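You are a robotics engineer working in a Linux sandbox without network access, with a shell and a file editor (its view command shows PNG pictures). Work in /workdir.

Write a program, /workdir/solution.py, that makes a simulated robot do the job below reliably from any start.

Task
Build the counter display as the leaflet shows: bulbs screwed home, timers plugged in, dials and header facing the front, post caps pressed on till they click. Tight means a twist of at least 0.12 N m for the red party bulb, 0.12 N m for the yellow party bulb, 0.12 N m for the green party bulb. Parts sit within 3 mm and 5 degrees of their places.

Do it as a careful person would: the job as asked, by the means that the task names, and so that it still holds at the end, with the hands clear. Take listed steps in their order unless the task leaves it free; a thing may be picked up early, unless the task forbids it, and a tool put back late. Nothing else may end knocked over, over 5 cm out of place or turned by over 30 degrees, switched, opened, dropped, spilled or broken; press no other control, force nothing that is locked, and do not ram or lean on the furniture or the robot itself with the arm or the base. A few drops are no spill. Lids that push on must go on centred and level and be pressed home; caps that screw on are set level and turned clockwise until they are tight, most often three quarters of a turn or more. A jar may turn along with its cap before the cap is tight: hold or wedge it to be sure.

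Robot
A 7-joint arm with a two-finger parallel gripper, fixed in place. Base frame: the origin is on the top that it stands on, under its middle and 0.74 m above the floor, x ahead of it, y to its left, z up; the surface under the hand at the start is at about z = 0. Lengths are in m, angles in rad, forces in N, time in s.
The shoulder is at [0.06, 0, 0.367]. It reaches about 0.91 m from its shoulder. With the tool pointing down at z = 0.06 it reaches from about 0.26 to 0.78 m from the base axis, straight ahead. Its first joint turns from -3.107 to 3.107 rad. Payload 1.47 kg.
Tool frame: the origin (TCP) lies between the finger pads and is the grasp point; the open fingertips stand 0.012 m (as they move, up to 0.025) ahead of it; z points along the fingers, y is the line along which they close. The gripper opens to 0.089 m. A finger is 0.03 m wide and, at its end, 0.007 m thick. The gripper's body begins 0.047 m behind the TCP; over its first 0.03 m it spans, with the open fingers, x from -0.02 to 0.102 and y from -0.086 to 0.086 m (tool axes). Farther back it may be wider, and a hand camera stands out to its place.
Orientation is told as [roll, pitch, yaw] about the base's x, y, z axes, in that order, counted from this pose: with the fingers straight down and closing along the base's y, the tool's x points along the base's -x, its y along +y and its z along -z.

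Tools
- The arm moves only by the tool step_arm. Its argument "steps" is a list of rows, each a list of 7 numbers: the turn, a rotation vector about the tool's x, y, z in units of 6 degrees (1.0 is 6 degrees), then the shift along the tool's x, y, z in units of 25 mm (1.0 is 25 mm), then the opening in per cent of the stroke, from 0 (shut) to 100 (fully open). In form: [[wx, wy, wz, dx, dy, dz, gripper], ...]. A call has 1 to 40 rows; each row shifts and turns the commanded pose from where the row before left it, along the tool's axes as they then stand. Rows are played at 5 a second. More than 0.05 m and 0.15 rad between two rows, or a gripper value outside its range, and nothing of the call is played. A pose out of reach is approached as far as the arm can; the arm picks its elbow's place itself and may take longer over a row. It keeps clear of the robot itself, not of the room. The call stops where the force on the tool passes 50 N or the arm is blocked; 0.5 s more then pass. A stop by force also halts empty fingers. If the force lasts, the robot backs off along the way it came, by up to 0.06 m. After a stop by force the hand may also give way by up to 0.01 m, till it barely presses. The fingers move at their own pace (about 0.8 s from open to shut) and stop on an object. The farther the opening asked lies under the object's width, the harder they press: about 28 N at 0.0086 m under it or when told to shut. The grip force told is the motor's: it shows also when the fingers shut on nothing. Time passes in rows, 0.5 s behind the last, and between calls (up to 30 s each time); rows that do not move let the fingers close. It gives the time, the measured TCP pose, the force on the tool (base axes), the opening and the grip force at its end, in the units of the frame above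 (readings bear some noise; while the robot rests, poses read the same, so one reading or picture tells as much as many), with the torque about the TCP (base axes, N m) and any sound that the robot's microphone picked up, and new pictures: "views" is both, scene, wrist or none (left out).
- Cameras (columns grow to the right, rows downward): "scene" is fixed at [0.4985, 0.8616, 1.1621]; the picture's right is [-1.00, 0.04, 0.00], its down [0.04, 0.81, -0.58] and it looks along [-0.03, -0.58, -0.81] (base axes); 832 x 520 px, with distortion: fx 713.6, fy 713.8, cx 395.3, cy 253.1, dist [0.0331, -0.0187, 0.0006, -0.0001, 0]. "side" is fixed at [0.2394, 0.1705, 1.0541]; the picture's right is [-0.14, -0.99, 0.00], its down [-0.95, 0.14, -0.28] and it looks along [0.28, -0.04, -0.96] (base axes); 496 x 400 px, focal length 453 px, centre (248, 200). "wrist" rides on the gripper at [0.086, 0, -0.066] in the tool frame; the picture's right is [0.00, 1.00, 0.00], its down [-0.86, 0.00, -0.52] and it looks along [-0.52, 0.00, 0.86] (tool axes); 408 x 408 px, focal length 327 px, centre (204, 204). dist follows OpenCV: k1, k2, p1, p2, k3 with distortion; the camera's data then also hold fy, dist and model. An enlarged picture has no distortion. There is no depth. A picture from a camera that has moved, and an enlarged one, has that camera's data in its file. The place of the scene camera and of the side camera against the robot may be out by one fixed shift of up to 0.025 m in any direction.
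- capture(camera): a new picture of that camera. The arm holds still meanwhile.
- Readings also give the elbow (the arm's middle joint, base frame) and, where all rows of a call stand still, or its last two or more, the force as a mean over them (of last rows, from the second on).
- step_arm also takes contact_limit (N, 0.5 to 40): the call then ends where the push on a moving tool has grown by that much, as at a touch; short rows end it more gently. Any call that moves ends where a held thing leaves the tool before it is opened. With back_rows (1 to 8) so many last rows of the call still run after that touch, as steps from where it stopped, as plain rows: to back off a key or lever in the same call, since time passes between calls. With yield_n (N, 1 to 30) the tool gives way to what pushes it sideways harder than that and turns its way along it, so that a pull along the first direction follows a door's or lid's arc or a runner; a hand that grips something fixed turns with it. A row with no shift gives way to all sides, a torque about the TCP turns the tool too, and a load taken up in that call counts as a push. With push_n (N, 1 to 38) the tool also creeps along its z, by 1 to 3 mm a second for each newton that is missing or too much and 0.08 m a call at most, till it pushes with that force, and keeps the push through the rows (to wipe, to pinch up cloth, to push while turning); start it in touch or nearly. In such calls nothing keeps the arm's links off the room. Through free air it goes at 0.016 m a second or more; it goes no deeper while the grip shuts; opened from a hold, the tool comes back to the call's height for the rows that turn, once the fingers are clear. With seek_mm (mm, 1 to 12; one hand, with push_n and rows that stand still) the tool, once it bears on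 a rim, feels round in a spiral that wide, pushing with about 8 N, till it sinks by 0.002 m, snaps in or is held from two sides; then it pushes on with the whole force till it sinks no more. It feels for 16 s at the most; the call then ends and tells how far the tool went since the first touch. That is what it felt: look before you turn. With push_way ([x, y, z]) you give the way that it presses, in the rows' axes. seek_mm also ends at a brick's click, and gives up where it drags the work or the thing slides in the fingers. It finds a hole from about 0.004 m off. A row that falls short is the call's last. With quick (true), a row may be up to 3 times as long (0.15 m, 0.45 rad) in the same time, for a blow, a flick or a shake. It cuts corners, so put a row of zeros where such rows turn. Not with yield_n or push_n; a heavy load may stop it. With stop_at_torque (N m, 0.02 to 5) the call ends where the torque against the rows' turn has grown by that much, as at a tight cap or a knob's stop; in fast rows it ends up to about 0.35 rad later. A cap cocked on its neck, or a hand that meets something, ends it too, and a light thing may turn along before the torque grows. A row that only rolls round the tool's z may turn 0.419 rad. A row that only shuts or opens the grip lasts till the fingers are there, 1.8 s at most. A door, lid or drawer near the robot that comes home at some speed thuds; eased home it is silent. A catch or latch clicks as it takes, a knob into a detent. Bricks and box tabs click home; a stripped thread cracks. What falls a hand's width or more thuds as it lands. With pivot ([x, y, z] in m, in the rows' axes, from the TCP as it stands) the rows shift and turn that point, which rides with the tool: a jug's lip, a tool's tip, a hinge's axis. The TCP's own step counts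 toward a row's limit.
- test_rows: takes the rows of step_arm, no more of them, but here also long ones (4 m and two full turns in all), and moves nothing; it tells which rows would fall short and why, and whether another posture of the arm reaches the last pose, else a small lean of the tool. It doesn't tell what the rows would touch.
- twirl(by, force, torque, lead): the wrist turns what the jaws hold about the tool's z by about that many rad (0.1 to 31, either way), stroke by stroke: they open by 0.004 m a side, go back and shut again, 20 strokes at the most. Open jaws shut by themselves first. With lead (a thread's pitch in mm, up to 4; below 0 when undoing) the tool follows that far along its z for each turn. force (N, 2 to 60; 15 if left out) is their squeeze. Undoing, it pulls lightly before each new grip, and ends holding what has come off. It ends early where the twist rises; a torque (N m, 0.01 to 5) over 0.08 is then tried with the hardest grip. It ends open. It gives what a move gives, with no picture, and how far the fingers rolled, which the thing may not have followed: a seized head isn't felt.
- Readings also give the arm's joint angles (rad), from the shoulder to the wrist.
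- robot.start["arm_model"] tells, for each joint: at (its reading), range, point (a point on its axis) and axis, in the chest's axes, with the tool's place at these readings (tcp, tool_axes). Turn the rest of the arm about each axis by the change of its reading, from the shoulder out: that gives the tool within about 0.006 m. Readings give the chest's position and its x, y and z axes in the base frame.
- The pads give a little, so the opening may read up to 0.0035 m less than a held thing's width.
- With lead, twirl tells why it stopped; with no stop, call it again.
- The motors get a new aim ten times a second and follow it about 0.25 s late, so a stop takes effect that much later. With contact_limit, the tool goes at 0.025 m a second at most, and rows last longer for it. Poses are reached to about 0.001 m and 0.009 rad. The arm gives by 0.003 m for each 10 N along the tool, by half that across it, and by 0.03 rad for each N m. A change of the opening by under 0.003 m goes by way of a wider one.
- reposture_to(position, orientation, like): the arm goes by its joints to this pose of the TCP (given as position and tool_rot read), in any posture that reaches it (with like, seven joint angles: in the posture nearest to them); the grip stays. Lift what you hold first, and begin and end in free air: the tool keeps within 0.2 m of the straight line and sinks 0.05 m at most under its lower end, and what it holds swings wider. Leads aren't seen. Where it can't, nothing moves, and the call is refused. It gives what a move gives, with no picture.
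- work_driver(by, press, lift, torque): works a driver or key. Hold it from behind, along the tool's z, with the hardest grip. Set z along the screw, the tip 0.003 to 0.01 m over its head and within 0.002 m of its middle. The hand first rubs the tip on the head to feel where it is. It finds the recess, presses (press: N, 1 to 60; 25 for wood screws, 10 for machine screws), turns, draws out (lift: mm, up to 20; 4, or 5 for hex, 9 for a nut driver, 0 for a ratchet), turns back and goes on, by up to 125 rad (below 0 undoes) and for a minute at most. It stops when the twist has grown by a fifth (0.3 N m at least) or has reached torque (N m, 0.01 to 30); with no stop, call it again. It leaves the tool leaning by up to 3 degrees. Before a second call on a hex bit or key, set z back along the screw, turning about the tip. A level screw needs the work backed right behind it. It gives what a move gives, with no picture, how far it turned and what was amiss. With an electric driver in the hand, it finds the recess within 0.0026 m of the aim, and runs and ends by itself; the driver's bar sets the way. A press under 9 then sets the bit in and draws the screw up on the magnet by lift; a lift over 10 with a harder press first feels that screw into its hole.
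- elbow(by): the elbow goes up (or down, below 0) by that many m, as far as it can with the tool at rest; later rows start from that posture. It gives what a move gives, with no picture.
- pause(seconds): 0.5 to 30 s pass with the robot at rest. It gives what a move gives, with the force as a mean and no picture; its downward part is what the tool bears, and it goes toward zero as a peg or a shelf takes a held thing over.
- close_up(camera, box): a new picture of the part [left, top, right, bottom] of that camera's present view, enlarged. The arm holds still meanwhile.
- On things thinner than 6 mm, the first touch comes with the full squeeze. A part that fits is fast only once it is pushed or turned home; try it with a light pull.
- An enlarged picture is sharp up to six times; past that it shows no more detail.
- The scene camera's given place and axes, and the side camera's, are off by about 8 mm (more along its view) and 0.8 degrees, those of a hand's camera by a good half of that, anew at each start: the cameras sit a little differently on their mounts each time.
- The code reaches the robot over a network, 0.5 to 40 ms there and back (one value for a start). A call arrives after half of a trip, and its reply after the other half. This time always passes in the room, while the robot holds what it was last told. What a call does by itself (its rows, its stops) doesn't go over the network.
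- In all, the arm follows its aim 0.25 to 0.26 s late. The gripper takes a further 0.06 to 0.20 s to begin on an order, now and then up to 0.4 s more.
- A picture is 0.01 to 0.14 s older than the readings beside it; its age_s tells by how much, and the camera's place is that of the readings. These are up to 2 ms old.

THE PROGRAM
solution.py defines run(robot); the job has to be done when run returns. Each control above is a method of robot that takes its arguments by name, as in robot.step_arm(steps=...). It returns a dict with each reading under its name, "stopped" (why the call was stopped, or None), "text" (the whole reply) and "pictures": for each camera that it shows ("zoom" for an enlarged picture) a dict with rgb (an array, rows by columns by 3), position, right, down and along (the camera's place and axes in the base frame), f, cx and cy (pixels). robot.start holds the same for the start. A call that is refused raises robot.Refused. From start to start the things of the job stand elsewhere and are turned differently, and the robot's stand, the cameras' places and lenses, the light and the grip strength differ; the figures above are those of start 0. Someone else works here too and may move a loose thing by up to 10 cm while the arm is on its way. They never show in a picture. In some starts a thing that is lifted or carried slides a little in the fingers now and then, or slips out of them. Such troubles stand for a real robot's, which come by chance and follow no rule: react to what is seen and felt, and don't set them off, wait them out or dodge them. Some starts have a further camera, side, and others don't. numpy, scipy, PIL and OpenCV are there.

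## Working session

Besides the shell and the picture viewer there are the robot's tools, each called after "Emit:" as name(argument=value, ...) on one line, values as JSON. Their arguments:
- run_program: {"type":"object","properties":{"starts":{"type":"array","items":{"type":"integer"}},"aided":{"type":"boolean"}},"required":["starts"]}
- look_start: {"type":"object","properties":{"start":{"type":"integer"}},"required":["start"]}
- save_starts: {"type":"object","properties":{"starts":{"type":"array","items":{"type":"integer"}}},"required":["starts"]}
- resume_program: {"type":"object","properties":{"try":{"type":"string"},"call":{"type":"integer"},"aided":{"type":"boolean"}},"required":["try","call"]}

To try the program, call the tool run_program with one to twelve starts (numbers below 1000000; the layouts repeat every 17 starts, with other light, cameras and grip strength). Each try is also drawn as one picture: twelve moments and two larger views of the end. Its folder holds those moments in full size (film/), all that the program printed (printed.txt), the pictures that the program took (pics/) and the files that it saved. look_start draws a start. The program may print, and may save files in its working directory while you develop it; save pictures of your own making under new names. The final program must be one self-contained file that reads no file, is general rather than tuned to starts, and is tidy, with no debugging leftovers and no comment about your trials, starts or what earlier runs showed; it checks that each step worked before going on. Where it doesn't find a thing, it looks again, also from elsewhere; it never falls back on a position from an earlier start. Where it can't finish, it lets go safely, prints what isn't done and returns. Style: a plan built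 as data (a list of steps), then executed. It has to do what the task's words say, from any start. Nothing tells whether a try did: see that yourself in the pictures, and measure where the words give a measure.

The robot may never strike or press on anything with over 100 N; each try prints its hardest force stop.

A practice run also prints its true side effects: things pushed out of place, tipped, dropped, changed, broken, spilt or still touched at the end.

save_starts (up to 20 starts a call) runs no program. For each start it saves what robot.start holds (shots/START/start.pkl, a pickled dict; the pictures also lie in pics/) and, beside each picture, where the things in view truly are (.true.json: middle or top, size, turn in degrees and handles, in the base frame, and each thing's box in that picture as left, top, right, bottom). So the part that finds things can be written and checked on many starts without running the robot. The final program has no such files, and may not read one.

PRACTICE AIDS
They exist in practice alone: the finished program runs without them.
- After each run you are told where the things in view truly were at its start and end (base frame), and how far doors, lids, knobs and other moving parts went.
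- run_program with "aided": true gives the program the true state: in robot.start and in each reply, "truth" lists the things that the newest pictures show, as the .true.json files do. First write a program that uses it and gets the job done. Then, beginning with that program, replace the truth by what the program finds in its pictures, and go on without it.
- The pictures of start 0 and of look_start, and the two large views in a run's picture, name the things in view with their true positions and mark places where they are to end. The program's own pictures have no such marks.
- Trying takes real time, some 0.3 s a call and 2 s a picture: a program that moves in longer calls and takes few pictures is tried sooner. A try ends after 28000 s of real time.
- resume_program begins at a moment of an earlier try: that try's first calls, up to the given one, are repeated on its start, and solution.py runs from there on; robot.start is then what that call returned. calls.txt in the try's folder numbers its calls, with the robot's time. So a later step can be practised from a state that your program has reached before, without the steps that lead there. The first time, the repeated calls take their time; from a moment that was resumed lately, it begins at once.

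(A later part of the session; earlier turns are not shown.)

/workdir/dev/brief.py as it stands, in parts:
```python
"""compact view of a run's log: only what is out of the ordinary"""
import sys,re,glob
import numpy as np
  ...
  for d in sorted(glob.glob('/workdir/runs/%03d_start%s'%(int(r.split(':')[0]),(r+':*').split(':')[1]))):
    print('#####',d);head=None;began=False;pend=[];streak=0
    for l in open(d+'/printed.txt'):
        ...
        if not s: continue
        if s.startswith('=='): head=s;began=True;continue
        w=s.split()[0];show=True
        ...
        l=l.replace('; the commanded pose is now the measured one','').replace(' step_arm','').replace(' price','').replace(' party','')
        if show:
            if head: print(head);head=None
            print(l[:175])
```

```bash
cd /workdir; python3 dev/brief.py 23:17 23:24 | cut -c1-170 | head -150
```

```text
##### /workdir/runs/023_start17
 study 17 - 25 yellow bulb True at [253. -31. 35.] views 3 err [-2.9 -5. 0.7] yaw - tilt 16.0/0 sup 0.73 n 120 cpu 61
== screw in the yellow bulb call 80 t=249
 spot 85 yellow bulb True err [-2.5 -5.6 0.7] yaw - tilt 16.0/0 sup 1.00 n 48
 hold 92 foot shift [-7.1 -9.4 -1.7] turn [ 9.5 -7.9 -0.4] err [ 5.7 -6.1 -0.2] yaw - tilt 12.2/16 sup 0.70 n 67
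 hold 97 foot shift [-4. 1.5 0.7] turn [-1.6 -3.6 -0. ] err [-3.5 -7.7 -2.3] yaw - tilt 3.6/27 sup 0.57 n 46
 hold 102 foot shift [-1.9 0.1 0.3] turn [-0.4 -1.5 -0. ] err [-6.9 -5.9 -3.4] yaw - tilt 1.7/27 sup 0.59 n 39
 sunk 106 19.8 of 11.5
 ~moved 107 t=317 yellow bulb [ 7. 12. 87.] -> [15. 4. 78.] yaw 164.0 160.0 tilt 69 tcp [ -1. 6. 105.]
 ~moved 113 t=331 yellow bulb [15. 4. 78.] -> [10. 9. 78.] yaw 160.0 149.0 tilt 66 tcp [ -1. 6. 105.]
 ~moved 114 t=336 yellow bulb [10. 9. 78.] -> [-6. -1. 78.] yaw 149.0 -26.0 tilt 66 tcp [ 0. 6. 105.]
 ~moved 118 t=344 yellow bulb [-6. -1. 78.] -> [ 3. 13. 78.] yaw -23.0 165.0 tilt 66 tcp [ 0. 5. 106.]
 ~moved 122 t=352 yellow bulb [ 4. 15. 78.] -> [-1. -7. 78.] yaw 172.0 0.0 tilt 67 tcp [ 1. 5. 105.]
 ~moved 126 t=360 yellow bulb [-1. -6. 78.] -> [-0. 18. 78.] yaw -1.0 -174.0 tilt 67 tcp [ 0. 5. 105.]
 ~moved 130 t=368 yellow bulb [-0. 18. 78.] -> [ 3. -9. 78.] yaw -176.0 13.0 tilt 67 tcp [ 1. 5. 106.]
 ~moved 134 t=377 yellow bulb [ 3. -9. 78.] -> [-4. 18. 78.] yaw 12.0 -161.0 tilt 67 tcp [ -0. 5. 106.]
 ~moved 138 t=385 yellow bulb [-4. 17. 78.] -> [ 6. -4. 78.] yaw -162.0 26.0 tilt 67 tcp [ 1. 6. 105.]
 ~moved 142 t=394 yellow bulb [ 7. -5. 78.] -> [-9. 15. 78.] yaw 26.0 -147.0 tilt 66 tcp [ -1. 5. 106.]
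 ~moved 146 t=402 yellow bulb [-9. 15. 78.] -> [ 7. -4. 77.] yaw -148.0 37.0 tilt 64 tcp [ -1. 6. 106.]
 ~moved 150 t=411 yellow bulb [ 7. -2. 78.] -> [-10. 12. 78.] yaw 40.0 -134.0 tilt 65 tcp [ -0. 4. 107.]
 ~moved 154 t=420 yellow bulb [-10. 12. 78.] -> [11. -1. 77.] yaw -135.0 51.0 tilt 64 tcp [ -0. 5. 107.]
 ~moved 158 t=429 yellow bulb [11. -1. 78.] -> [-14. 10. 77.] yaw 57.0 -118.0 tilt 64 tcp [ -2. 5. 107.]
screw in the yellow bulb: it does not get tight
 ~moved 166 t=443 yellow bulb [-12. 10. 78.] -> [13. 3. 77.] yaw -116.0 68.0 tilt 63 tcp [ -0. 6. 107.]
 ~moved 167 t=444 yellow bulb [13. 3. 77.] -> [12. 3. 78.] yaw 68.0 73.0 tilt 67 tcp [ 0. 6. 106.]
 ~moved 170 t=452 yellow bulb [12. 3. 78.] -> [-16. 7. 77.] yaw 76.0 -98.0 tilt 64 tcp [ -2. 6. 107.]
 stroke 170 twist 0.04 F [-0.4 0.3 6.3] gap 48.1 q7 1.32 tcp [ -2.1 6.5 107.5] [0.077]
 ~moved 171 t=454 yellow bulb [-16. 7. 77.] -> [-16. 6. 78.] yaw -98.0 -93.0 tilt 69 tcp [ -2. 6. 109.]
 ~moved 172 t=456 yellow bulb [-16. 6. 78.] -> [-13. 2. 78.] yaw -93.0 -80.0 tilt 67 tcp [ 1. 5. 105.]
 ~moved 174 t=461 yellow bulb [-13. 2. 78.] -> [13. 8. 78.] yaw -80.0 108.0 tilt 68 tcp [ -1. 5. 105.]
 ~moved 178 t=470 yellow bulb [13. 11. 78.] -> [-16. 1. 78.] yaw 119.0 -52.0 tilt 69 tcp [ -0. 6. 106.]
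 ~moved 182 t=478 yellow bulb [-15. -0. 78.] -> [14. 12. 78.] yaw -49.0 139.0 tilt 68 tcp [ 0. 5. 106.]
 ~moved 186 t=487 yellow bulb [11. 13. 78.] -> [-12. -6. 78.] yaw 150.0 -21.0 tilt 69 tcp [ -1. 5. 106.]
 ~moved 188 t=490 yellow bulb [-11. -5. 79.] -> [-6. -7. 78.] yaw -19.0 -3.0 tilt 68 tcp [ -0. 5. 105.]
 ~moved 190 t=495 yellow bulb [-6. -7. 78.] -> [ 4. 16. 78.] yaw -3.0 -175.0 tilt 68 tcp [ -0. 4. 105.]
 ~moved 194 t=504 yellow bulb [ 4. 16. 78.] -> [-1. -9. 78.] yaw -175.0 15.0 tilt 68 tcp [ 0. 4. 105.]
 ~moved 198 t=512 yellow bulb [-2. -9. 78.] -> [ 1. 18. 78.] yaw 14.0 -159.0 tilt 68 tcp [ 1. 4. 106.]
 ~moved 202 t=520 yellow bulb [-0. 19. 78.] -> [ 2. -9. 78.] yaw -159.0 27.0 tilt 68 tcp [ 1. 5. 105.]
 ~moved 206 t=528 yellow bulb [ 2. -9. 78.] -> [-5. 18. 78.] yaw 28.0 -146.0 tilt 68 tcp [ -1. 5. 106.]
 ~moved 210 t=536 yellow bulb [-4. 18. 78.] -> [ 5. -9. 78.] yaw -146.0 42.0 tilt 67 tcp [ 0. 4. 105.]
screw in the yellow bulb: it does not get tight
 ~moved 218 t=550 yellow bulb [ 5. -9. 78.] -> [-5. 18. 78.] yaw 42.0 -132.0 tilt 67 tcp [ 0. 5. 105.]
 ~moved 222 t=558 yellow bulb [-4. 18. 78.] -> [ 6. -6. 77.] yaw -134.0 53.0 tilt 66 tcp [ -1. 6. 106.]
 ~moved 226 t=568 yellow bulb [ 6. -5. 78.] -> [-9. 15. 78.] yaw 53.0 -120.0 tilt 66 tcp [ -1. 5. 107.]
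 ~moved 230 t=576 yellow bulb [-9. 15. 78.] -> [ 8. -3. 77.] yaw -121.0 65.0 tilt 64 tcp [ -1. 6. 107.]
 ~moved 234 t=585 yellow bulb [ 7. -2. 78.] -> [-12. 13. 78.] yaw 66.0 -107.0 tilt 65 tcp [ -1. 5. 107.]
 ~moved 238 t=594 yellow bulb [-11. 12. 78.] -> [10. 1. 77.] yaw -108.0 78.0 tilt 63 tcp [ -2. 6. 108.]
 ~moved 242 t=602 yellow bulb [10. 1. 78.] -> [-16. 9. 78.] yaw 81.0 -92.0 tilt 65 tcp [ -2. 5. 108.]
 stroke 242 twist 0.03 F [-1.1 0.4 6.4] gap 48.4 q7 1.33 tcp [ -2.5 5.5 108. ] [0.078]
 ~moved 243 t=604 yellow bulb [-16. 9. 78.] -> [-16. 9. 78.] yaw -92.0 -90.0 tilt 69 tcp [ -4. 6. 110.]
 ~moved 246 t=611 yellow bulb [-13. 8. 78.] -> [13. 6. 77.] yaw -85.0 103.0 tilt 64 tcp [ -1. 7. 107.]
 ~moved 250 t=620 yellow bulb [11. 6. 78.] -> [-16. 2. 78.] yaw 105.0 -66.0 tilt 67 tcp [ -1. 5. 106.]
 ~moved 252 t=624 yellow bulb [-15. 1. 78.] -> [-11. -3. 78.] yaw -64.0 -43.0 tilt 67 tcp [ -0. 4. 105.]
 ~moved 254 t=629 yellow bulb [-11. -3. 78.] -> [12. 13. 78.] yaw -43.0 146.0 tilt 68 tcp [ 0. 5. 105.]
 ~moved 258 t=637 yellow bulb [11. 13. 78.] -> [-12. -7. 79.] yaw 148.0 -18.0 tilt 74 tcp [ -0. 4. 105.]
 ~moved 259 t=638 yellow bulb [-12. -7. 79.] -> [-13. -9. 78.] yaw -18.0 -28.0 tilt 64 tcp [ -0. 4. 105.]
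 ~moved 260 t=640 yellow bulb [-13. -9. 78.] -> [ 5. -9. 78.] yaw -28.0 53.0 tilt 69 tcp [ 0. 4. 105.]
 ~moved 262 t=646 yellow bulb [ 5. -9. 78.] -> [-8. 17. 78.] yaw 53.0 -123.0 tilt 66 tcp [ -1. 5. 106.]
screw in the yellow bulb: it does not get tight
 ~moved 270 t=660 yellow bulb [-8. 15. 78.] -> [ 8. -1. 77.] yaw -116.0 69.0 tilt 64 tcp [ -2. 7. 108.]
 stroke 270 twist 0.02 F [-0.8 -1.6 7.4] gap 48.5 q7 1.33 tcp [ -1.8 7.7 107.7] [0.077]
 ~stopped 274 stopped in row 16: the force on the tool passed its limit at 50 N (the readings are from after the stop)
 ~moved 274 t=668 yellow bulb [ 8. -1. 78.] -> [-16. 5. 77.] yaw 71.0 -69.0 tilt 61 tcp [ -3. 6. 110.]
 ~moved 275 t=672 yellow bulb [-16. 5. 77.] -> [-14. 12. 77.] yaw -69.0 -98.0 tilt 61 tcp [ -2. 7. 109.]
 ~moved 276 t=673 yellow bulb [-14. 12. 77.] -> [-12. 11. 78.] yaw -98.0 -94.0 tilt 67 tcp [ -2. 7. 109.]
 ~moved 279 t=680 yellow bulb [-12. 11. 78.] -> [10. 2. 77.] yaw -94.0 93.0 tilt 64 tcp [ -2. 7. 107.]
 stroke 279 twist 0.00 F [ 1. -0.3 6.7] gap 48.7 q7 1.35 tcp [ -2.2 7.4 107.4] [0.077]
 ~moved 283 t=689 yellow bulb [10. 2. 78.] -> [-15. 7. 78.] yaw 95.0 -77.0 tilt 65 tcp [ -1. 5. 107.]
 ~moved 287 t=698 yellow bulb [-14. 7. 78.] -> [14. 6. 78.] yaw -75.0 113.0 tilt 65 tcp [ -0. 5. 106.]
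 ~moved 291 t=707 yellow bulb [13. 7. 78.] -> [-14. 1. 78.] yaw 115.0 -57.0 tilt 68 tcp [ -0. 5. 105.]
 ~moved 295 t=715 yellow bulb [-14. 2. 78.] -> [13. 8. 78.] yaw -57.0 132.0 tilt 68 tcp [ -1. 4. 106.]
 ~moved 299 t=724 yellow bulb [13. 10. 78.] -> [-14. -0. 78.] yaw 131.0 -40.0 tilt 68 tcp [ -0. 5. 105.]
 ~moved 303 t=732 yellow bulb [-12. -0. 78.] -> [11. 11. 78.] yaw -39.0 149.0 tilt 68 tcp [ 0. 5. 106.]
 ~moved 307 t=740 yellow bulb [11. 11. 78.] -> [-9. -3. 78.] yaw 148.0 -24.0 tilt 68 tcp [ 0. 5. 106.]
 ~moved 311 t=748 yellow bulb [-9. -3. 78.] -> [ 9. 14. 78.] yaw -24.0 162.0 tilt 67 tcp [ 0. 4. 105.]
 ~moved 315 t=757 yellow bulb [ 9. 14. 78.] -> [-6. -6. 78.] yaw 162.0 -9.0 tilt 67 tcp [ 1. 5. 105.]
screw in the yellow bulb: it does not get tight
 ~moved 323 t=771 yellow bulb [-7. -5. 78.] -> [ 5. 16. 78.] yaw -9.0 178.0 tilt 67 tcp [ 0. 4. 106.]
 ~moved 327 t=779 yellow bulb [ 5. 16. 78.] -> [-4. -9. 78.] yaw 178.0 7.0 tilt 68 tcp [ -0. 4. 106.]
 ~moved 331 t=787 yellow bulb [-4. -9. 78.] -> [ 3. 18. 78.] yaw 8.0 -165.0 tilt 68 tcp [ 1. 5. 106.]
 ~moved 335 t=796 yellow bulb [ 3. 18. 78.] -> [-0. -8. 78.] yaw -165.0 21.0 tilt 67 tcp [ -0. 5. 105.]
 ~moved 339 t=804 yellow bulb [-0. -8. 78.] -> [-3. 16. 78.] yaw 21.0 -152.0 tilt 67 tcp [ 0. 4. 106.]
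 ~moved 343 t=812 yellow bulb [-2. 17. 78.] -> [ 6. -6. 78.] yaw -153.0 35.0 tilt 67 tcp [ 2. 5. 105.]
 ~moved 347 t=821 yellow bulb [ 6. -6. 78.] -> [-4. 15. 78.] yaw 34.0 -138.0 tilt 67 tcp [ 2. 5. 105.]
 ~moved 351 t=830 yellow bulb [-4. 15. 78.] -> [ 7. -6. 78.] yaw -138.0 49.0 tilt 67 tcp [ -1. 4. 106.]
 ~moved 355 t=838 yellow bulb [ 6. -6. 78.] -> [-7. 16. 78.] yaw 50.0 -124.0 tilt 66 tcp [ -0. 5. 107.]
 ~moved 359 t=847 yellow bulb [-7. 16. 78.] -> [ 8. -4. 77.] yaw -124.0 61.0 tilt 64 tcp [ -0. 6. 107.]
 stroke 359 twist 0.02 F [ 0.7 -0.2 6.5] gap 48.4 q7 1.42 tcp [ -0.4 6.2 106.8] [0.077]
 ~moved 363 t=855 yellow bulb [ 7. -4. 78.] -> [-11. 13. 77.] yaw 63.0 -110.0 tilt 65 tcp [ 0. 5. 108.]
 stroke 363 twist 0.01 F [-1.7 -1. 6.8] gap 48.1 q7 1.42 tcp [ -0.1 5.2 107.6] [0.077]
 ~moved 367 t=865 yellow bulb [-11. 13. 78.] -> [11. -1. 77.] yaw -110.0 76.0 tilt 64 tcp [ -0. 6. 108.]
screw in the yellow bulb: it does not get tight
 ~moved 375 t=879 yellow bulb [11. -1. 78.] -> [-13. 12. 77.] yaw 79.0 -94.0 tilt 65 tcp [ -0. 7. 108.]
 ~moved 379 t=888 yellow bulb [-11. 12. 78.] -> [11. 1. 77.] yaw -92.0 94.0 tilt 63 tcp [ -0. 6. 107.]
 ~moved 380 t=890 yellow bulb [11. 1. 77.] -> [11. 1. 78.] yaw 94.0 97.0 tilt 67 tcp [ 0. 6. 106.]
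 ~moved 383 t=897 yellow bulb [11. 1. 78.] -> [-14. 7. 78.] yaw 97.0 -75.0 tilt 65 tcp [ -1. 5. 107.]
 ~moved 387 t=906 yellow bulb [-13. 6. 78.] -> [12. 6. 78.] yaw -73.0 115.0 tilt 66 tcp [ -1. 5. 106.]
 ~moved 391 t=916 yellow bulb [13. 6. 78.] -> [-12. 3. 78.] yaw 116.0 -55.0 tilt 67 tcp [ 0. 5. 105.]
 ~moved 395 t=924 yellow bulb [-12. 4. 78.] -> [13. 8. 78.] yaw -55.0 133.0 tilt 67 tcp [ 0. 5. 106.]
 ~moved 399 t=932 yellow bulb [13. 8. 78.] -> [-12. -0. 78.] yaw 133.0 -38.0 tilt 68 tcp [ 0. 5. 106.]
 ~moved 403 t=941 yellow bulb [-12. -0. 78.] -> [12. 13. 78.] yaw -38.0 150.0 tilt 68 tcp [ 1. 5. 105.]
 ~moved 407 t=950 yellow bulb [12. 13. 78.] -> [-11. -6. 78.] yaw 150.0 -21.0 tilt 70 tcp [ -0. 4. 106.]
 ~moved 409 t=953 yellow bulb [-11. -4. 78.] -> [-4. -8. 78.] yaw -21.0 6.0 tilt 68 tcp [ 1. 4. 104.]
 ~moved 411 t=958 yellow bulb [-4. -8. 78.] -> [ 2. 18. 78.] yaw 6.0 -165.0 tilt 68 tcp [ -0. 5. 106.]
 ~moved 415 t=967 yellow bulb [ 3. 19. 78.] -> [-1. -8. 78.] yaw -167.0 22.0 tilt 68 tcp [ -1. 6. 105.]
 ~moved 419 t=975 yellow bulb [-1. -8. 78.] -> [-2. 18. 78.] yaw 22.0 -151.0 tilt 67 tcp [ -0. 4. 106.]
screw in the yellow bulb: it does not get tight
 ~moved 427 t=989 yellow bulb [-1. 18. 78.] -> [ 3. -9. 78.] yaw -153.0 36.0 tilt 68 tcp [ -0. 5. 105.]
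 ~moved 431 t=997 yellow bulb [ 3. -9. 78.] -> [-5. 17. 78.] yaw 36.0 -137.0 tilt 67 tcp [ 0. 5. 105.]
 ~moved 435 t=1005 yellow bulb [-5. 17. 78.] -> [ 6. -6. 78.] yaw -138.0 49.0 tilt 67 tcp [ -0. 5. 106.]
 ~moved 439 t=1014 yellow bulb [ 6. -6. 78.] -> [-9. 16. 78.] yaw 50.0 -125.0 tilt 65 tcp [ -1. 6. 106.]
 ~moved 443 t=1022 yellow bulb [-8. 15. 78.] -> [ 8. -5. 77.] yaw -124.0 60.0 tilt 64 tcp [ -0. 6. 108.]
 ~moved 447 t=1032 yellow bulb [ 8. -4. 78.] -> [-11. 13. 77.] yaw 63.0 -110.0 tilt 65 tcp [ -1. 5. 107.]
 ~moved 451 t=1040 yellow bulb [-10. 13. 78.] -> [10. -1. 77.] yaw -109.0 76.0 tilt 62 tcp [ -1. 6. 108.]
 stroke 451 twist 0.04 F [ 0.7 -0.6 6.7] gap 48.0 q7 1.43 tcp [ -1.3 6. 108. ] [0.077]
 ~moved 452 t=1042 yellow bulb [10. -1. 77.] -> [10. -1. 78.] yaw 76.0 80.0 tilt 66 tcp [ -1. 6. 108.]
 ~moved 455 t=1049 yellow bulb [10. -1. 78.] -> [-14. 8. 77.] yaw 80.0 -95.0 tilt 64 tcp [ -1. 4. 107.]
 ~moved 459 t=1058 yellow bulb [-12. 8. 78.] -> [12. 4. 77.] yaw -93.0 93.0 tilt 65 tcp [ -2. 7. 108.]
 ~moved 463 t=1067 yellow bulb [11. 5. 78.] -> [-15. 6. 78.] yaw 96.0 -77.0 tilt 65 tcp [ -1. 6. 107.]
 stroke 463 twist 0.01 F [-0.7 0. 6.1] gap 48.2 q7 1.42 tcp [ -0.8 5.8 107.3] [0.078]
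 ~moved 467 t=1076 yellow bulb [-14. 5. 78.] -> [13. 8. 78.] yaw -73.0 115.0 tilt 67 tcp [ -1. 6. 106.]
 ~moved 471 t=1085 yellow bulb [12. 8. 78.] -> [-13. 2. 78.] yaw 116.0 -55.0 tilt 68 tcp [ 1. 5. 105.]
screw in the yellow bulb: it does not get tight
 ~moved 479 t=1098 yellow bulb [-12. 1. 78.] -> [13. 9. 78.] yaw -49.0 139.0 tilt 67 tcp [ 0. 4. 106.]
 ~moved 483 t=1107 yellow bulb [13. 9. 78.] -> [-11. -1. 78.] yaw 139.0 -32.0 tilt 68 tcp [ -0. 4. 105.]
 ~moved 487 t=1115 yellow bulb [-11. -1. 78.] -> [12. 13. 78.] yaw -32.0 154.0 tilt 68 tcp [ 1. 5. 105.]
 ~moved 491 t=1124 yellow bulb [11. 13. 78.] -> [-10. -5. 78.] yaw 154.0 -18.0 tilt 68 tcp [ -0. 5. 105.]
 ~moved 495 t=1132 yellow bulb [-9. -4. 78.] -> [ 8. 18. 78.] yaw -18.0 169.0 tilt 68 tcp [ 0. 6. 105.]
 ~moved 499 t=1140 yellow bulb [ 6. 18. 78.] -> [-4. -9. 78.] yaw 178.0 7.0 tilt 68 tcp [ 0. 5. 105.]
 ~moved 503 t=1148 yellow bulb [-4. -9. 78.] -> [-0. 18. 78.] yaw 9.0 -163.0 tilt 68 tcp [ -1. 5. 105.]
 ~moved 507 t=1156 yellow bulb [ 1. 18. 78.] -> [ 1. -8. 78.] yaw -164.0 24.0 tilt 67 tcp [ -0. 5. 106.]
 ~moved 511 t=1164 yellow bulb [ 1. -8. 78.] -> [-3. 18. 78.] yaw 24.0 -149.0 tilt 67 tcp [ 0. 5. 105.]
 ~moved 515 t=1172 yellow bulb [-3. 18. 78.] -> [ 4. -8. 78.] yaw -150.0 39.0 tilt 67 tcp [ -0. 5. 105.]
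 ~moved 519 t=1180 yellow bulb [ 5. -7. 78.] -> [-6. 16. 78.] yaw 40.0 -134.0 tilt 67 tcp [ 0. 5. 106.]
 ~moved 523 t=1189 yellow bulb [-6. 16. 78.] -> [ 8. -6. 78.] yaw -134.0 52.0 tilt 66 tcp [ 0. 4. 107.]
screw in the yellow bulb: it does not get tight
 ~moved 531 t=1202 yellow bulb [ 8. -6. 78.] -> [-6. 17. 77.] yaw 53.0 -123.0 tilt 63 tcp [ 1. 6. 107.]
 ~moved 532 t=1203 yellow bulb [-6. 17. 77.] -> [-5. 17. 78.] yaw -123.0 -121.0 tilt 67 tcp [ 2. 6. 106.]
 ~moved 535 t=1211 yellow bulb [-5. 17. 78.] -> [ 6. -8. 77.] yaw -121.0 64.0 tilt 64 tcp [ -1. 4. 107.]
 ~moved 539 t=1219 yellow bulb [ 5. -7. 78.] -> [-9. 17. 78.] yaw 67.0 -107.0 tilt 65 tcp [ -1. 5. 108.]
 ~moved 543 t=1228 yellow bulb [-7. 16. 78.] -> [ 8. -4. 77.] yaw -106.0 80.0 tilt 64 tcp [ -1. 7. 108.]
 stroke 543 twist 0.05 F [-0.1 -0.2 6.4] gap 48.3 q7 1.41 tcp [ -1.1 6.8 107.9] [0.077]
 ~moved 547 t=1237 yellow bulb [ 8. -4. 78.] -> [-11. 13. 77.] yaw 83.0 -91.0 tilt 64 tcp [ -0. 5. 107.]
 ~moved 551 t=1246 yellow bulb [-10. 12. 78.] -> [11. 1. 77.] yaw -90.0 96.0 tilt 64 tcp [ -1. 6. 107.]
 ~moved 555 t=1256 yellow bulb [10. 1. 78.] -> [-14. 7. 78.] yaw 99.0 -72.0 tilt 65 tcp [ -1. 5. 107.]
 ~moved 559 t=1264 yellow bulb [-13. 6. 78.] -> [13. 6. 78.] yaw -72.0 117.0 tilt 66 tcp [ -0. 5. 105.]
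 ~moved 563 t=1272 yellow bulb [13. 6. 78.] -> [-13. 3. 78.] yaw 118.0 -53.0 tilt 68 tcp [ 0. 5. 106.]
 ~moved 567 t=1280 yellow bulb [-13. 2. 78.] -> [13. 8. 78.] yaw -55.0 134.0 tilt 67 tcp [ 1. 5. 105.]
 ~moved 571 t=1288 yellow bulb [13. 8. 78.] -> [-11. 1. 78.] yaw 134.0 -37.0 tilt 68 tcp [ 1. 5. 106.]
 ~moved 575 t=1297 yellow bulb [-11. 1. 78.] -> [11. 11. 78.] yaw -38.0 150.0 tilt 67 tcp [ 1. 5. 105.]
```

```bash
cd /workdir; cat >> dev/brief.py <<'EOF'
EOF
python3 - <<'EOF'
s=open('/workdir/dev/brief.py').read()
s=s.replace("        if show:\n","        if show:\n            key=(head0,w if w[0]=='~' or w in('stroke','touch','spot','find','study','hold','confirm') else s);CNT[key]=CNT.get(key,0)+1;show=CNT[key]<=LIM\n        if show:\n")
s=s.replace("head=s;began=True","head=head0=s;began=True").replace("head=None;began=False","head=head0=None;CNT={};began=False").replace("import sys,re,glob","import sys,re,glob,os\nLIM=int(os.environ.get('LIM',3))")
open('/workdir/dev/brief.py','w').write(s)
EOF
python3 dev/brief.py 23:17 | cut -c1-150 | tail -n +14; python3 dev/brief.py 23:24 23:19 | cut -c1-150
```

```text
screw in the yellow bulb: it does not get tight
 stroke 242 twist 0.03 F [-1.1 0.4 6.4] gap 48.4 q7 1.33 tcp [ -2.5 5.5 108. ] [0.078]
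screw in the yellow bulb: it does not get tight
 stroke 270 twist 0.02 F [-0.8 -1.6 7.4] gap 48.5 q7 1.33 tcp [ -1.8 7.7 107.7] [0.077]
 ~stopped 274 stopped in row 16: the force on the tool passed its limit at 50 N (the readings are from after the stop)
== screw in the green bulb call 631 t=1408
 stroke 675 twist 0.05 F [-2.6 -7.1 1.1] gap 44.1 q7 1.48 tcp [ 73.4 6. 103.8] [0.083]
 confirm 685 True views 1 0.87 err [ 1.1 -0. -1.8] yaw - tilt 2.2/0 true off [0.5 0.3 0.5] sup 0.85 n 53
== plug in the left timer call 685 t=1519
 touch 699 foot [-150.5 -22.8 57. ] goal [-148. -22. 50.] F [0.7 0.9 0.4]
 ~stopped 700 stopped in row 2: it sank and bears again, or is held from two sides
 ~moved 709 t=1579 dial timer [-148. -21. 71.] -> [-148. -21. 66.] yaw -135.0 -135.0 tilt 0 tcp [-148. -21. 119.]
== slot in the red ticket call 732 t=1624
 touch 748 foot [-68.9 -65.9 48.1] goal [-68.7 -66. 46.2] F [ 0.3 -1.6 -0.3]
 touch 751 foot [-69.7 -64.7 45.7] goal [-79.7 -65. 46.2] F [-0.2 0.8 -0.7]
 touch 752 foot [-72.9 -64.8 46.3] goal [-79.7 -65. 46.2] F [-0.1 0.5 -0.2]
== slot in the yellow ticket call 760 t=1685
 touch 782 foot [ -0.6 -65.4 38.4] goal [ -0.1 -66. 38. ] F [ 1. -1. -1.1]
== slot in the green ticket call 787 t=1747
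 spot 791 green ticket True err [-1.1 -2.8 -0.1] yaw 0 tilt 1.9/0 sup 0.96 n 77
 touch 807 foot [ 73.8 -65.4 45.3] goal [ 64.3 -66. 46.2] F [ 0.5 -0.4 0.4]
 touch 808 foot [ 70.3 -65.3 46.5] goal [ 64.3 -66. 46.2] F [ 1.2 -0.8 -0.1]
== stand up the left post call 815 t=1809
 hold 829 foot shift [-0.6 0.1 1.6] turn [0. 0.6 0.1] err [ 0.3 -0.5 -1.9] yaw 1 tilt 0.6/1 sup 0.92 n 93
 plinth [1.6 1.9] sup 0.91 n 41
== stand up the right post call 839 t=1853
 hold 852 foot shift [4.7 0.1 6.1] turn [-0. 3.8 -0. ] err [-0.4 -1. -4.5] yaw 0 tilt 3.5/0 sup 0.72 n 66
 hold 855 foot shift [-0.4 -0.4 -0.7] turn [ 0.2 -0.3 0. ] err [-0.7 -0.9 -4.1] yaw 0 tilt 0.1/3 sup 0.73 n 67
 confirm 867 True views 2 0.65 err [ 0.3 -0.4 -0.7] yaw 1 tilt 1.1/0 true off [-1.6 -1. 0.5] sup 0.53 n 106
== slide in the header call 867 t=1908
 spot 869 header board True err [-4.8 -2.6 0.2] yaw 0 tilt 0.4/0 sup 0.87 n 78
 spot 875 header board True err [-0.7 -2.6 0. ] yaw 0 tilt 0.1/0 sup 0.98 n 55
slide in the header: there is no free way
slide in the header: there is no free way
slide in the header: there is no free way
Traceback (most recent call last):
 File "solution.py", line 2196, in play
 r=_play(self,rows,**k)
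 File "solution.py", line 301, in play
 self.note(self.robot.step_arm(steps=rows[first:first + 40], **options))
 ~~~~~~~~~~~~~~~~~~~^^^^^^^^^^^^^^^^^^^^^^^^^^^^^^^^^^^^^^^^^
 File "solution.py", line 2106, in call
 if self.n>MAXCALLS or time.time()-self.t0>MAXREAL: raise Runaway()
 ^^^^^^^^^^^^^^^
<run_path>.Runaway
 NOT DONE ['screw in the yellow bulb', 'slide in the header', 'press on the left cap', 'press on the right cap'] ['Runaway()'] calls 901 real 3266 cpu
##### /workdir/runs/023_start24
== screw in the red bulb call 17 t=74
 stroke 58 twist 0.04 F [ 1. 7.4 -0.1] gap 44.1 q7 1.25 tcp [-72.7 5.1 104.5] [0.084]
== screw in the green bulb call 127 t=322
 touch 142 foot [72.1 4.8 58.6] goal [72. 5. 56.5] F [ 0.2 0.5 -0.5]
== slot in the red ticket call 222 t=537
 ~refused 246 reposture_to it found no way there; nothing moved
== slot in the yellow ticket call 249 t=594
 choose 251 lean 30 seat 150 roll 0 w 50 stopover [ -2. 160. 10.] tilt 89
slot in the yellow ticket: there is no free way
 choose 254 lean 30 seat 150 roll 0 w 50 stopover [ -2. 160. 10.] tilt 89
slot in the yellow ticket: there is no free way
 choose 256 lean 30 seat 150 roll 0 w 50 stopover [ -2. 160. 10.] tilt 89
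slot in the yellow ticket: there is no free way
 choose 258 lean 30 seat 150 roll 0 w 50 stopover [ -2. 160. 10.] tilt 89
 choose 260 lean 30 seat 150 roll 0 w 50 stopover [ -2. 160. 10.] tilt 89
 choose 262 lean 30 seat 150 roll 0 w 50 stopover [ -2. 160. 10.] tilt 89
 choose 264 lean 30 seat 150 roll 0 w 50 stopover [ -2. 160. 10.] tilt 89
 choose 266 lean 30 seat 150 roll 0 w 50 stopover [ -2. 160. 10.] tilt 89
 choose 268 lean 30 seat 150 roll 0 w 50 stopover [ -2. 160. 10.] tilt 89
 choose 270 lean 30 seat 150 roll 0 w 50 stopover [ -2. 160. 10.] tilt 89
== stand up the right post call 318 t=765
 confirm 341 True views 1 0.76 err [-0.6 0.9 -2.2] yaw 2 tilt 1.0/0 true off [-0. 0.4 0.5] sup 0.76 n 56
== slide in the header call 341 t=815
 touch 359 foot [ 5. 66.5 215.2] goal [ 7.5 66. 215.4] F [-1.3 1.5 0.6]
== press on the left cap call 368 t=888
 confirm 390 False views 3 9.00 err [ 0.9 0.6 -0.3] yaw 0 tilt 0.2/0 true off [-0.1 -1.1 -0. ] sup 0.93 n 139
press on the left cap: it does not sit in its place
== press on the right cap call 409 t=993
press on the right cap: the hand met something on its way to the part
press on the right cap: the hand met something on its way to the part
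press on the right cap: the hand met something on its way to the part
 NOT DONE ['slot in the yellow ticket', 'press on the right cap'] [] calls 518 real 2494 cpu 455 pics 82
##### /workdir/runs/023_start19
 study 21 - 25 dial timer True at [381. 135. 35.] views 2 err [-0.1 0.5 -3. ] yaw 0 tilt 0.0/0 sup 0.94 n 188 cpu 19
== screw in the red bulb call 38 t=153
 stroke 62 twist 0.03 F [ 3.6 -6.2 1.6] gap 44.2 q7 1.42 tcp [-71. 5.7 104. ] [0.09]
== screw in the yellow bulb call 92 t=271
 touch 107 foot [ 0.2 5.6 58.4] goal [-0. 5. 56.5] F [-0.9 -0.1 -0.9]
 stroke 117 twist 0.00 F [-2.1 7.9 -0.2] gap 43.8 q7 1.21 tcp [ -0.3 4.1 106.1] [0.09]
 confirm 147 True views 1 0.85 err [ 1.2 1.5 -1.7] yaw - tilt 2.2/0 true off [-0. -0.5 0.5] sup 0.87 n 54
== screw in the green bulb call 147 t=389
 confirm 202 True views 1 0.91 err [ 0.7 0.2 -2.1] yaw - tilt 2.2/0 true off [ 0.7 -0.9 0.5] sup 0.93 n 40
== plug in the left timer call 202 t=504
 ~stopped 210 stopped in row 8: the held thing left the tool
plug in the left timer: the part has left the fingers
 ~stopped 223 stopped in row 18: the held thing left the tool
 ~moved 223 t=553 dial timer [373. 138. 129.] -> [242. 241. 37.] yaw -39.0 -178.0 tilt 122 tcp [213. 188. 163.]
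plug in the left timer: the part has left the fingers
 spot 226 dial timer False err [-29.1 -52.7 0. ] yaw -143 tilt 0.1/122 sup 0.09 n 9
plug in the left timer: there is no way to take hold of it
plug in the left timer: there is no way to take hold of it
plug in the left timer: there is no way to take hold of it
== plug in the right timer call 247 t=595
 confirm 267 True views 1 0.29 err [0.1 1. 0.5] yaw 0 tilt 0.9/0 true off [-0.2 -1.6 -0. ] sup 0.53 n 54
== slot in the red ticket call 267 t=642
 touch 284 foot [-70. -65.4 49.3] goal [-68.7 -66. 46.2] F [-1.8 0.7 0.5]
 touch 286 foot [-68.7 -66.1 48.3] goal [-68.7 -65. 46.2] F [ 0.9 -0.4 0.2]
 touch 289 foot [-73.3 -67.1 45.9] goal [-79.7 -67. 46.2] F [ 1.7 -0.2 -0.7]
== slot in the yellow ticket call 297 t=709
 choose 299 lean 30 seat 150 roll 0 w 50 stopover [ 22. 160. 10.] tilt 89
slot in the yellow ticket: there is no free way
 choose 302 lean 30 seat 150 roll 0 w 50 stopover [ 22. 160. 10.] tilt 89
slot in the yellow ticket: there is no free way
 choose 304 lean 30 seat 150 roll 0 w 50 stopover [ 22. 160. 10.] tilt 89
slot in the yellow ticket: there is no free way
 choose 306 lean 30 seat 150 roll 0 w 50 stopover [ 22. 160. 10.] tilt 89
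 choose 308 lean 30 seat 150 roll 0 w 50 stopover [ 22. 160. 10.] tilt 89
 choose 310 lean 30 seat 150 roll 0 w 50 stopover [ 22. 160. 10.] tilt 89
 choose 312 lean 30 seat 150 roll 0 w 50 stopover [ 22. 160. 10.] tilt 89
 choose 314 lean 30 seat 150 roll 0 w 50 stopover [ 22. 160. 10.] tilt 89
 choose 316 lean 30 seat 150 roll 0 w 50 stopover [ 22. 160. 10.] tilt 89
 choose 318 lean 30 seat 150 roll 0 w 50 stopover [ 22. 160. 10.] tilt 89
== slot in the green ticket call 318 t=714
 touch 337 foot [ 72.5 -67.4 41.4] goal [ 72. -66. 37.2] F [-1.3 0. -1. ]
 confirm 350 False views 3 33.75 err [ 2.9 0. -4. ] yaw 180 tilt 168.7/0 true off [ 0.6 0. -0. ] sup 0.97 n 34
slot in the green ticket: it does not sit in its place
 spot 353 green ticket False err [ 2.9 0. -4. ] yaw 180 tilt 168.7/0 sup 0.67 n 39
 study 353 - 355 green ticket False at [ 74. -84. 35.] views 1 err [ 2.9 0. -4. ] yaw 180 tilt 168.7/0 sup 0.00 n 0 cpu 0
 spot 358 green ticket True err [ 1.9 0.4 -4. ] yaw 180 tilt 168.7/0 sup 0.97 n 56
slot in the green ticket: there is no way to take hold of it
 spot 360 green ticket True err [ 1.2 -2.8 -4.2] yaw 6 tilt 11.6/0 sup 0.74 n 42
slot in the green ticket: there is no way to take hold of it
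 study 369 - 371 green ticket False at [ 61. -96. 35.] views 1 err [ 2.7 -4. -3.9] yaw 12 tilt 11.1/0 sup 0.00 n 0 cpu 1
slot in the green ticket: there is no way to take hold of it
 study 387 - 389 green ticket False at [ 61. -96. 35.] views 1 err [ 2.2 -3.5 -3.7] yaw 12 tilt 11.0/0 sup 0.00 n 0 cpu 1
slot in the green ticket: it does not keep still
== stand up the left post call 526 t=1168
 hold 539 foot shift [-1.1 0.4 0.6] turn [-0. -0.2 -0. ] err [-0.7 2. -0.8] yaw 0 tilt 0.2/0 sup 0.80 n 82
 touch 542 foot [-120.2 65.9 63.4] goal [-120. 66. 52.] F [-0.6 -0.1 -1.1]
 confirm 549 True views 1 0.78 err [-0.3 1.9 -2.5] yaw 2 tilt 0.7/0 true off [ 0.4 -0.8 0.5] sup 0.67 n 68
== slide in the header call 572 t=1286
 touch 589 foot [ -3.8 65.3 216.6] goal [ -7.5 66. 215.4] F [-0.3 -2. -0.2]
 touch 590 foot [ -4. 64.5 215.7] goal [ -7.5 66. 215.4] F [ 0.4 -1.4 -0.8]
== press on the right cap call 618 t=1400
 hold 631 foot shift [ 0.9 0.5 -1.5] turn [ 0. 5.7 -0. ] err [0.6 0.2 0.1] yaw 0 tilt 5.7/1 sup 0.93 n 54
 touch 637 foot [119.6 66.3 214.1] goal [120. 66. 205.] F [0.4 0.8 1. ]
 ~stopped 638 stopped in row 2: it sank and bears again, or is held from two sides
 ~moved 640 t=1448 post cap [123. 66. 213.] -> [120. 65. 213.] yaw -90.0 -90.0 tilt 0 tcp [126. 64. 235.]
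 NOT DONE ['plug in the left timer', 'slot in the yellow ticket', 'slot in the green ticket'] [] calls 651 real 2850 cpu 615 pics 132
```

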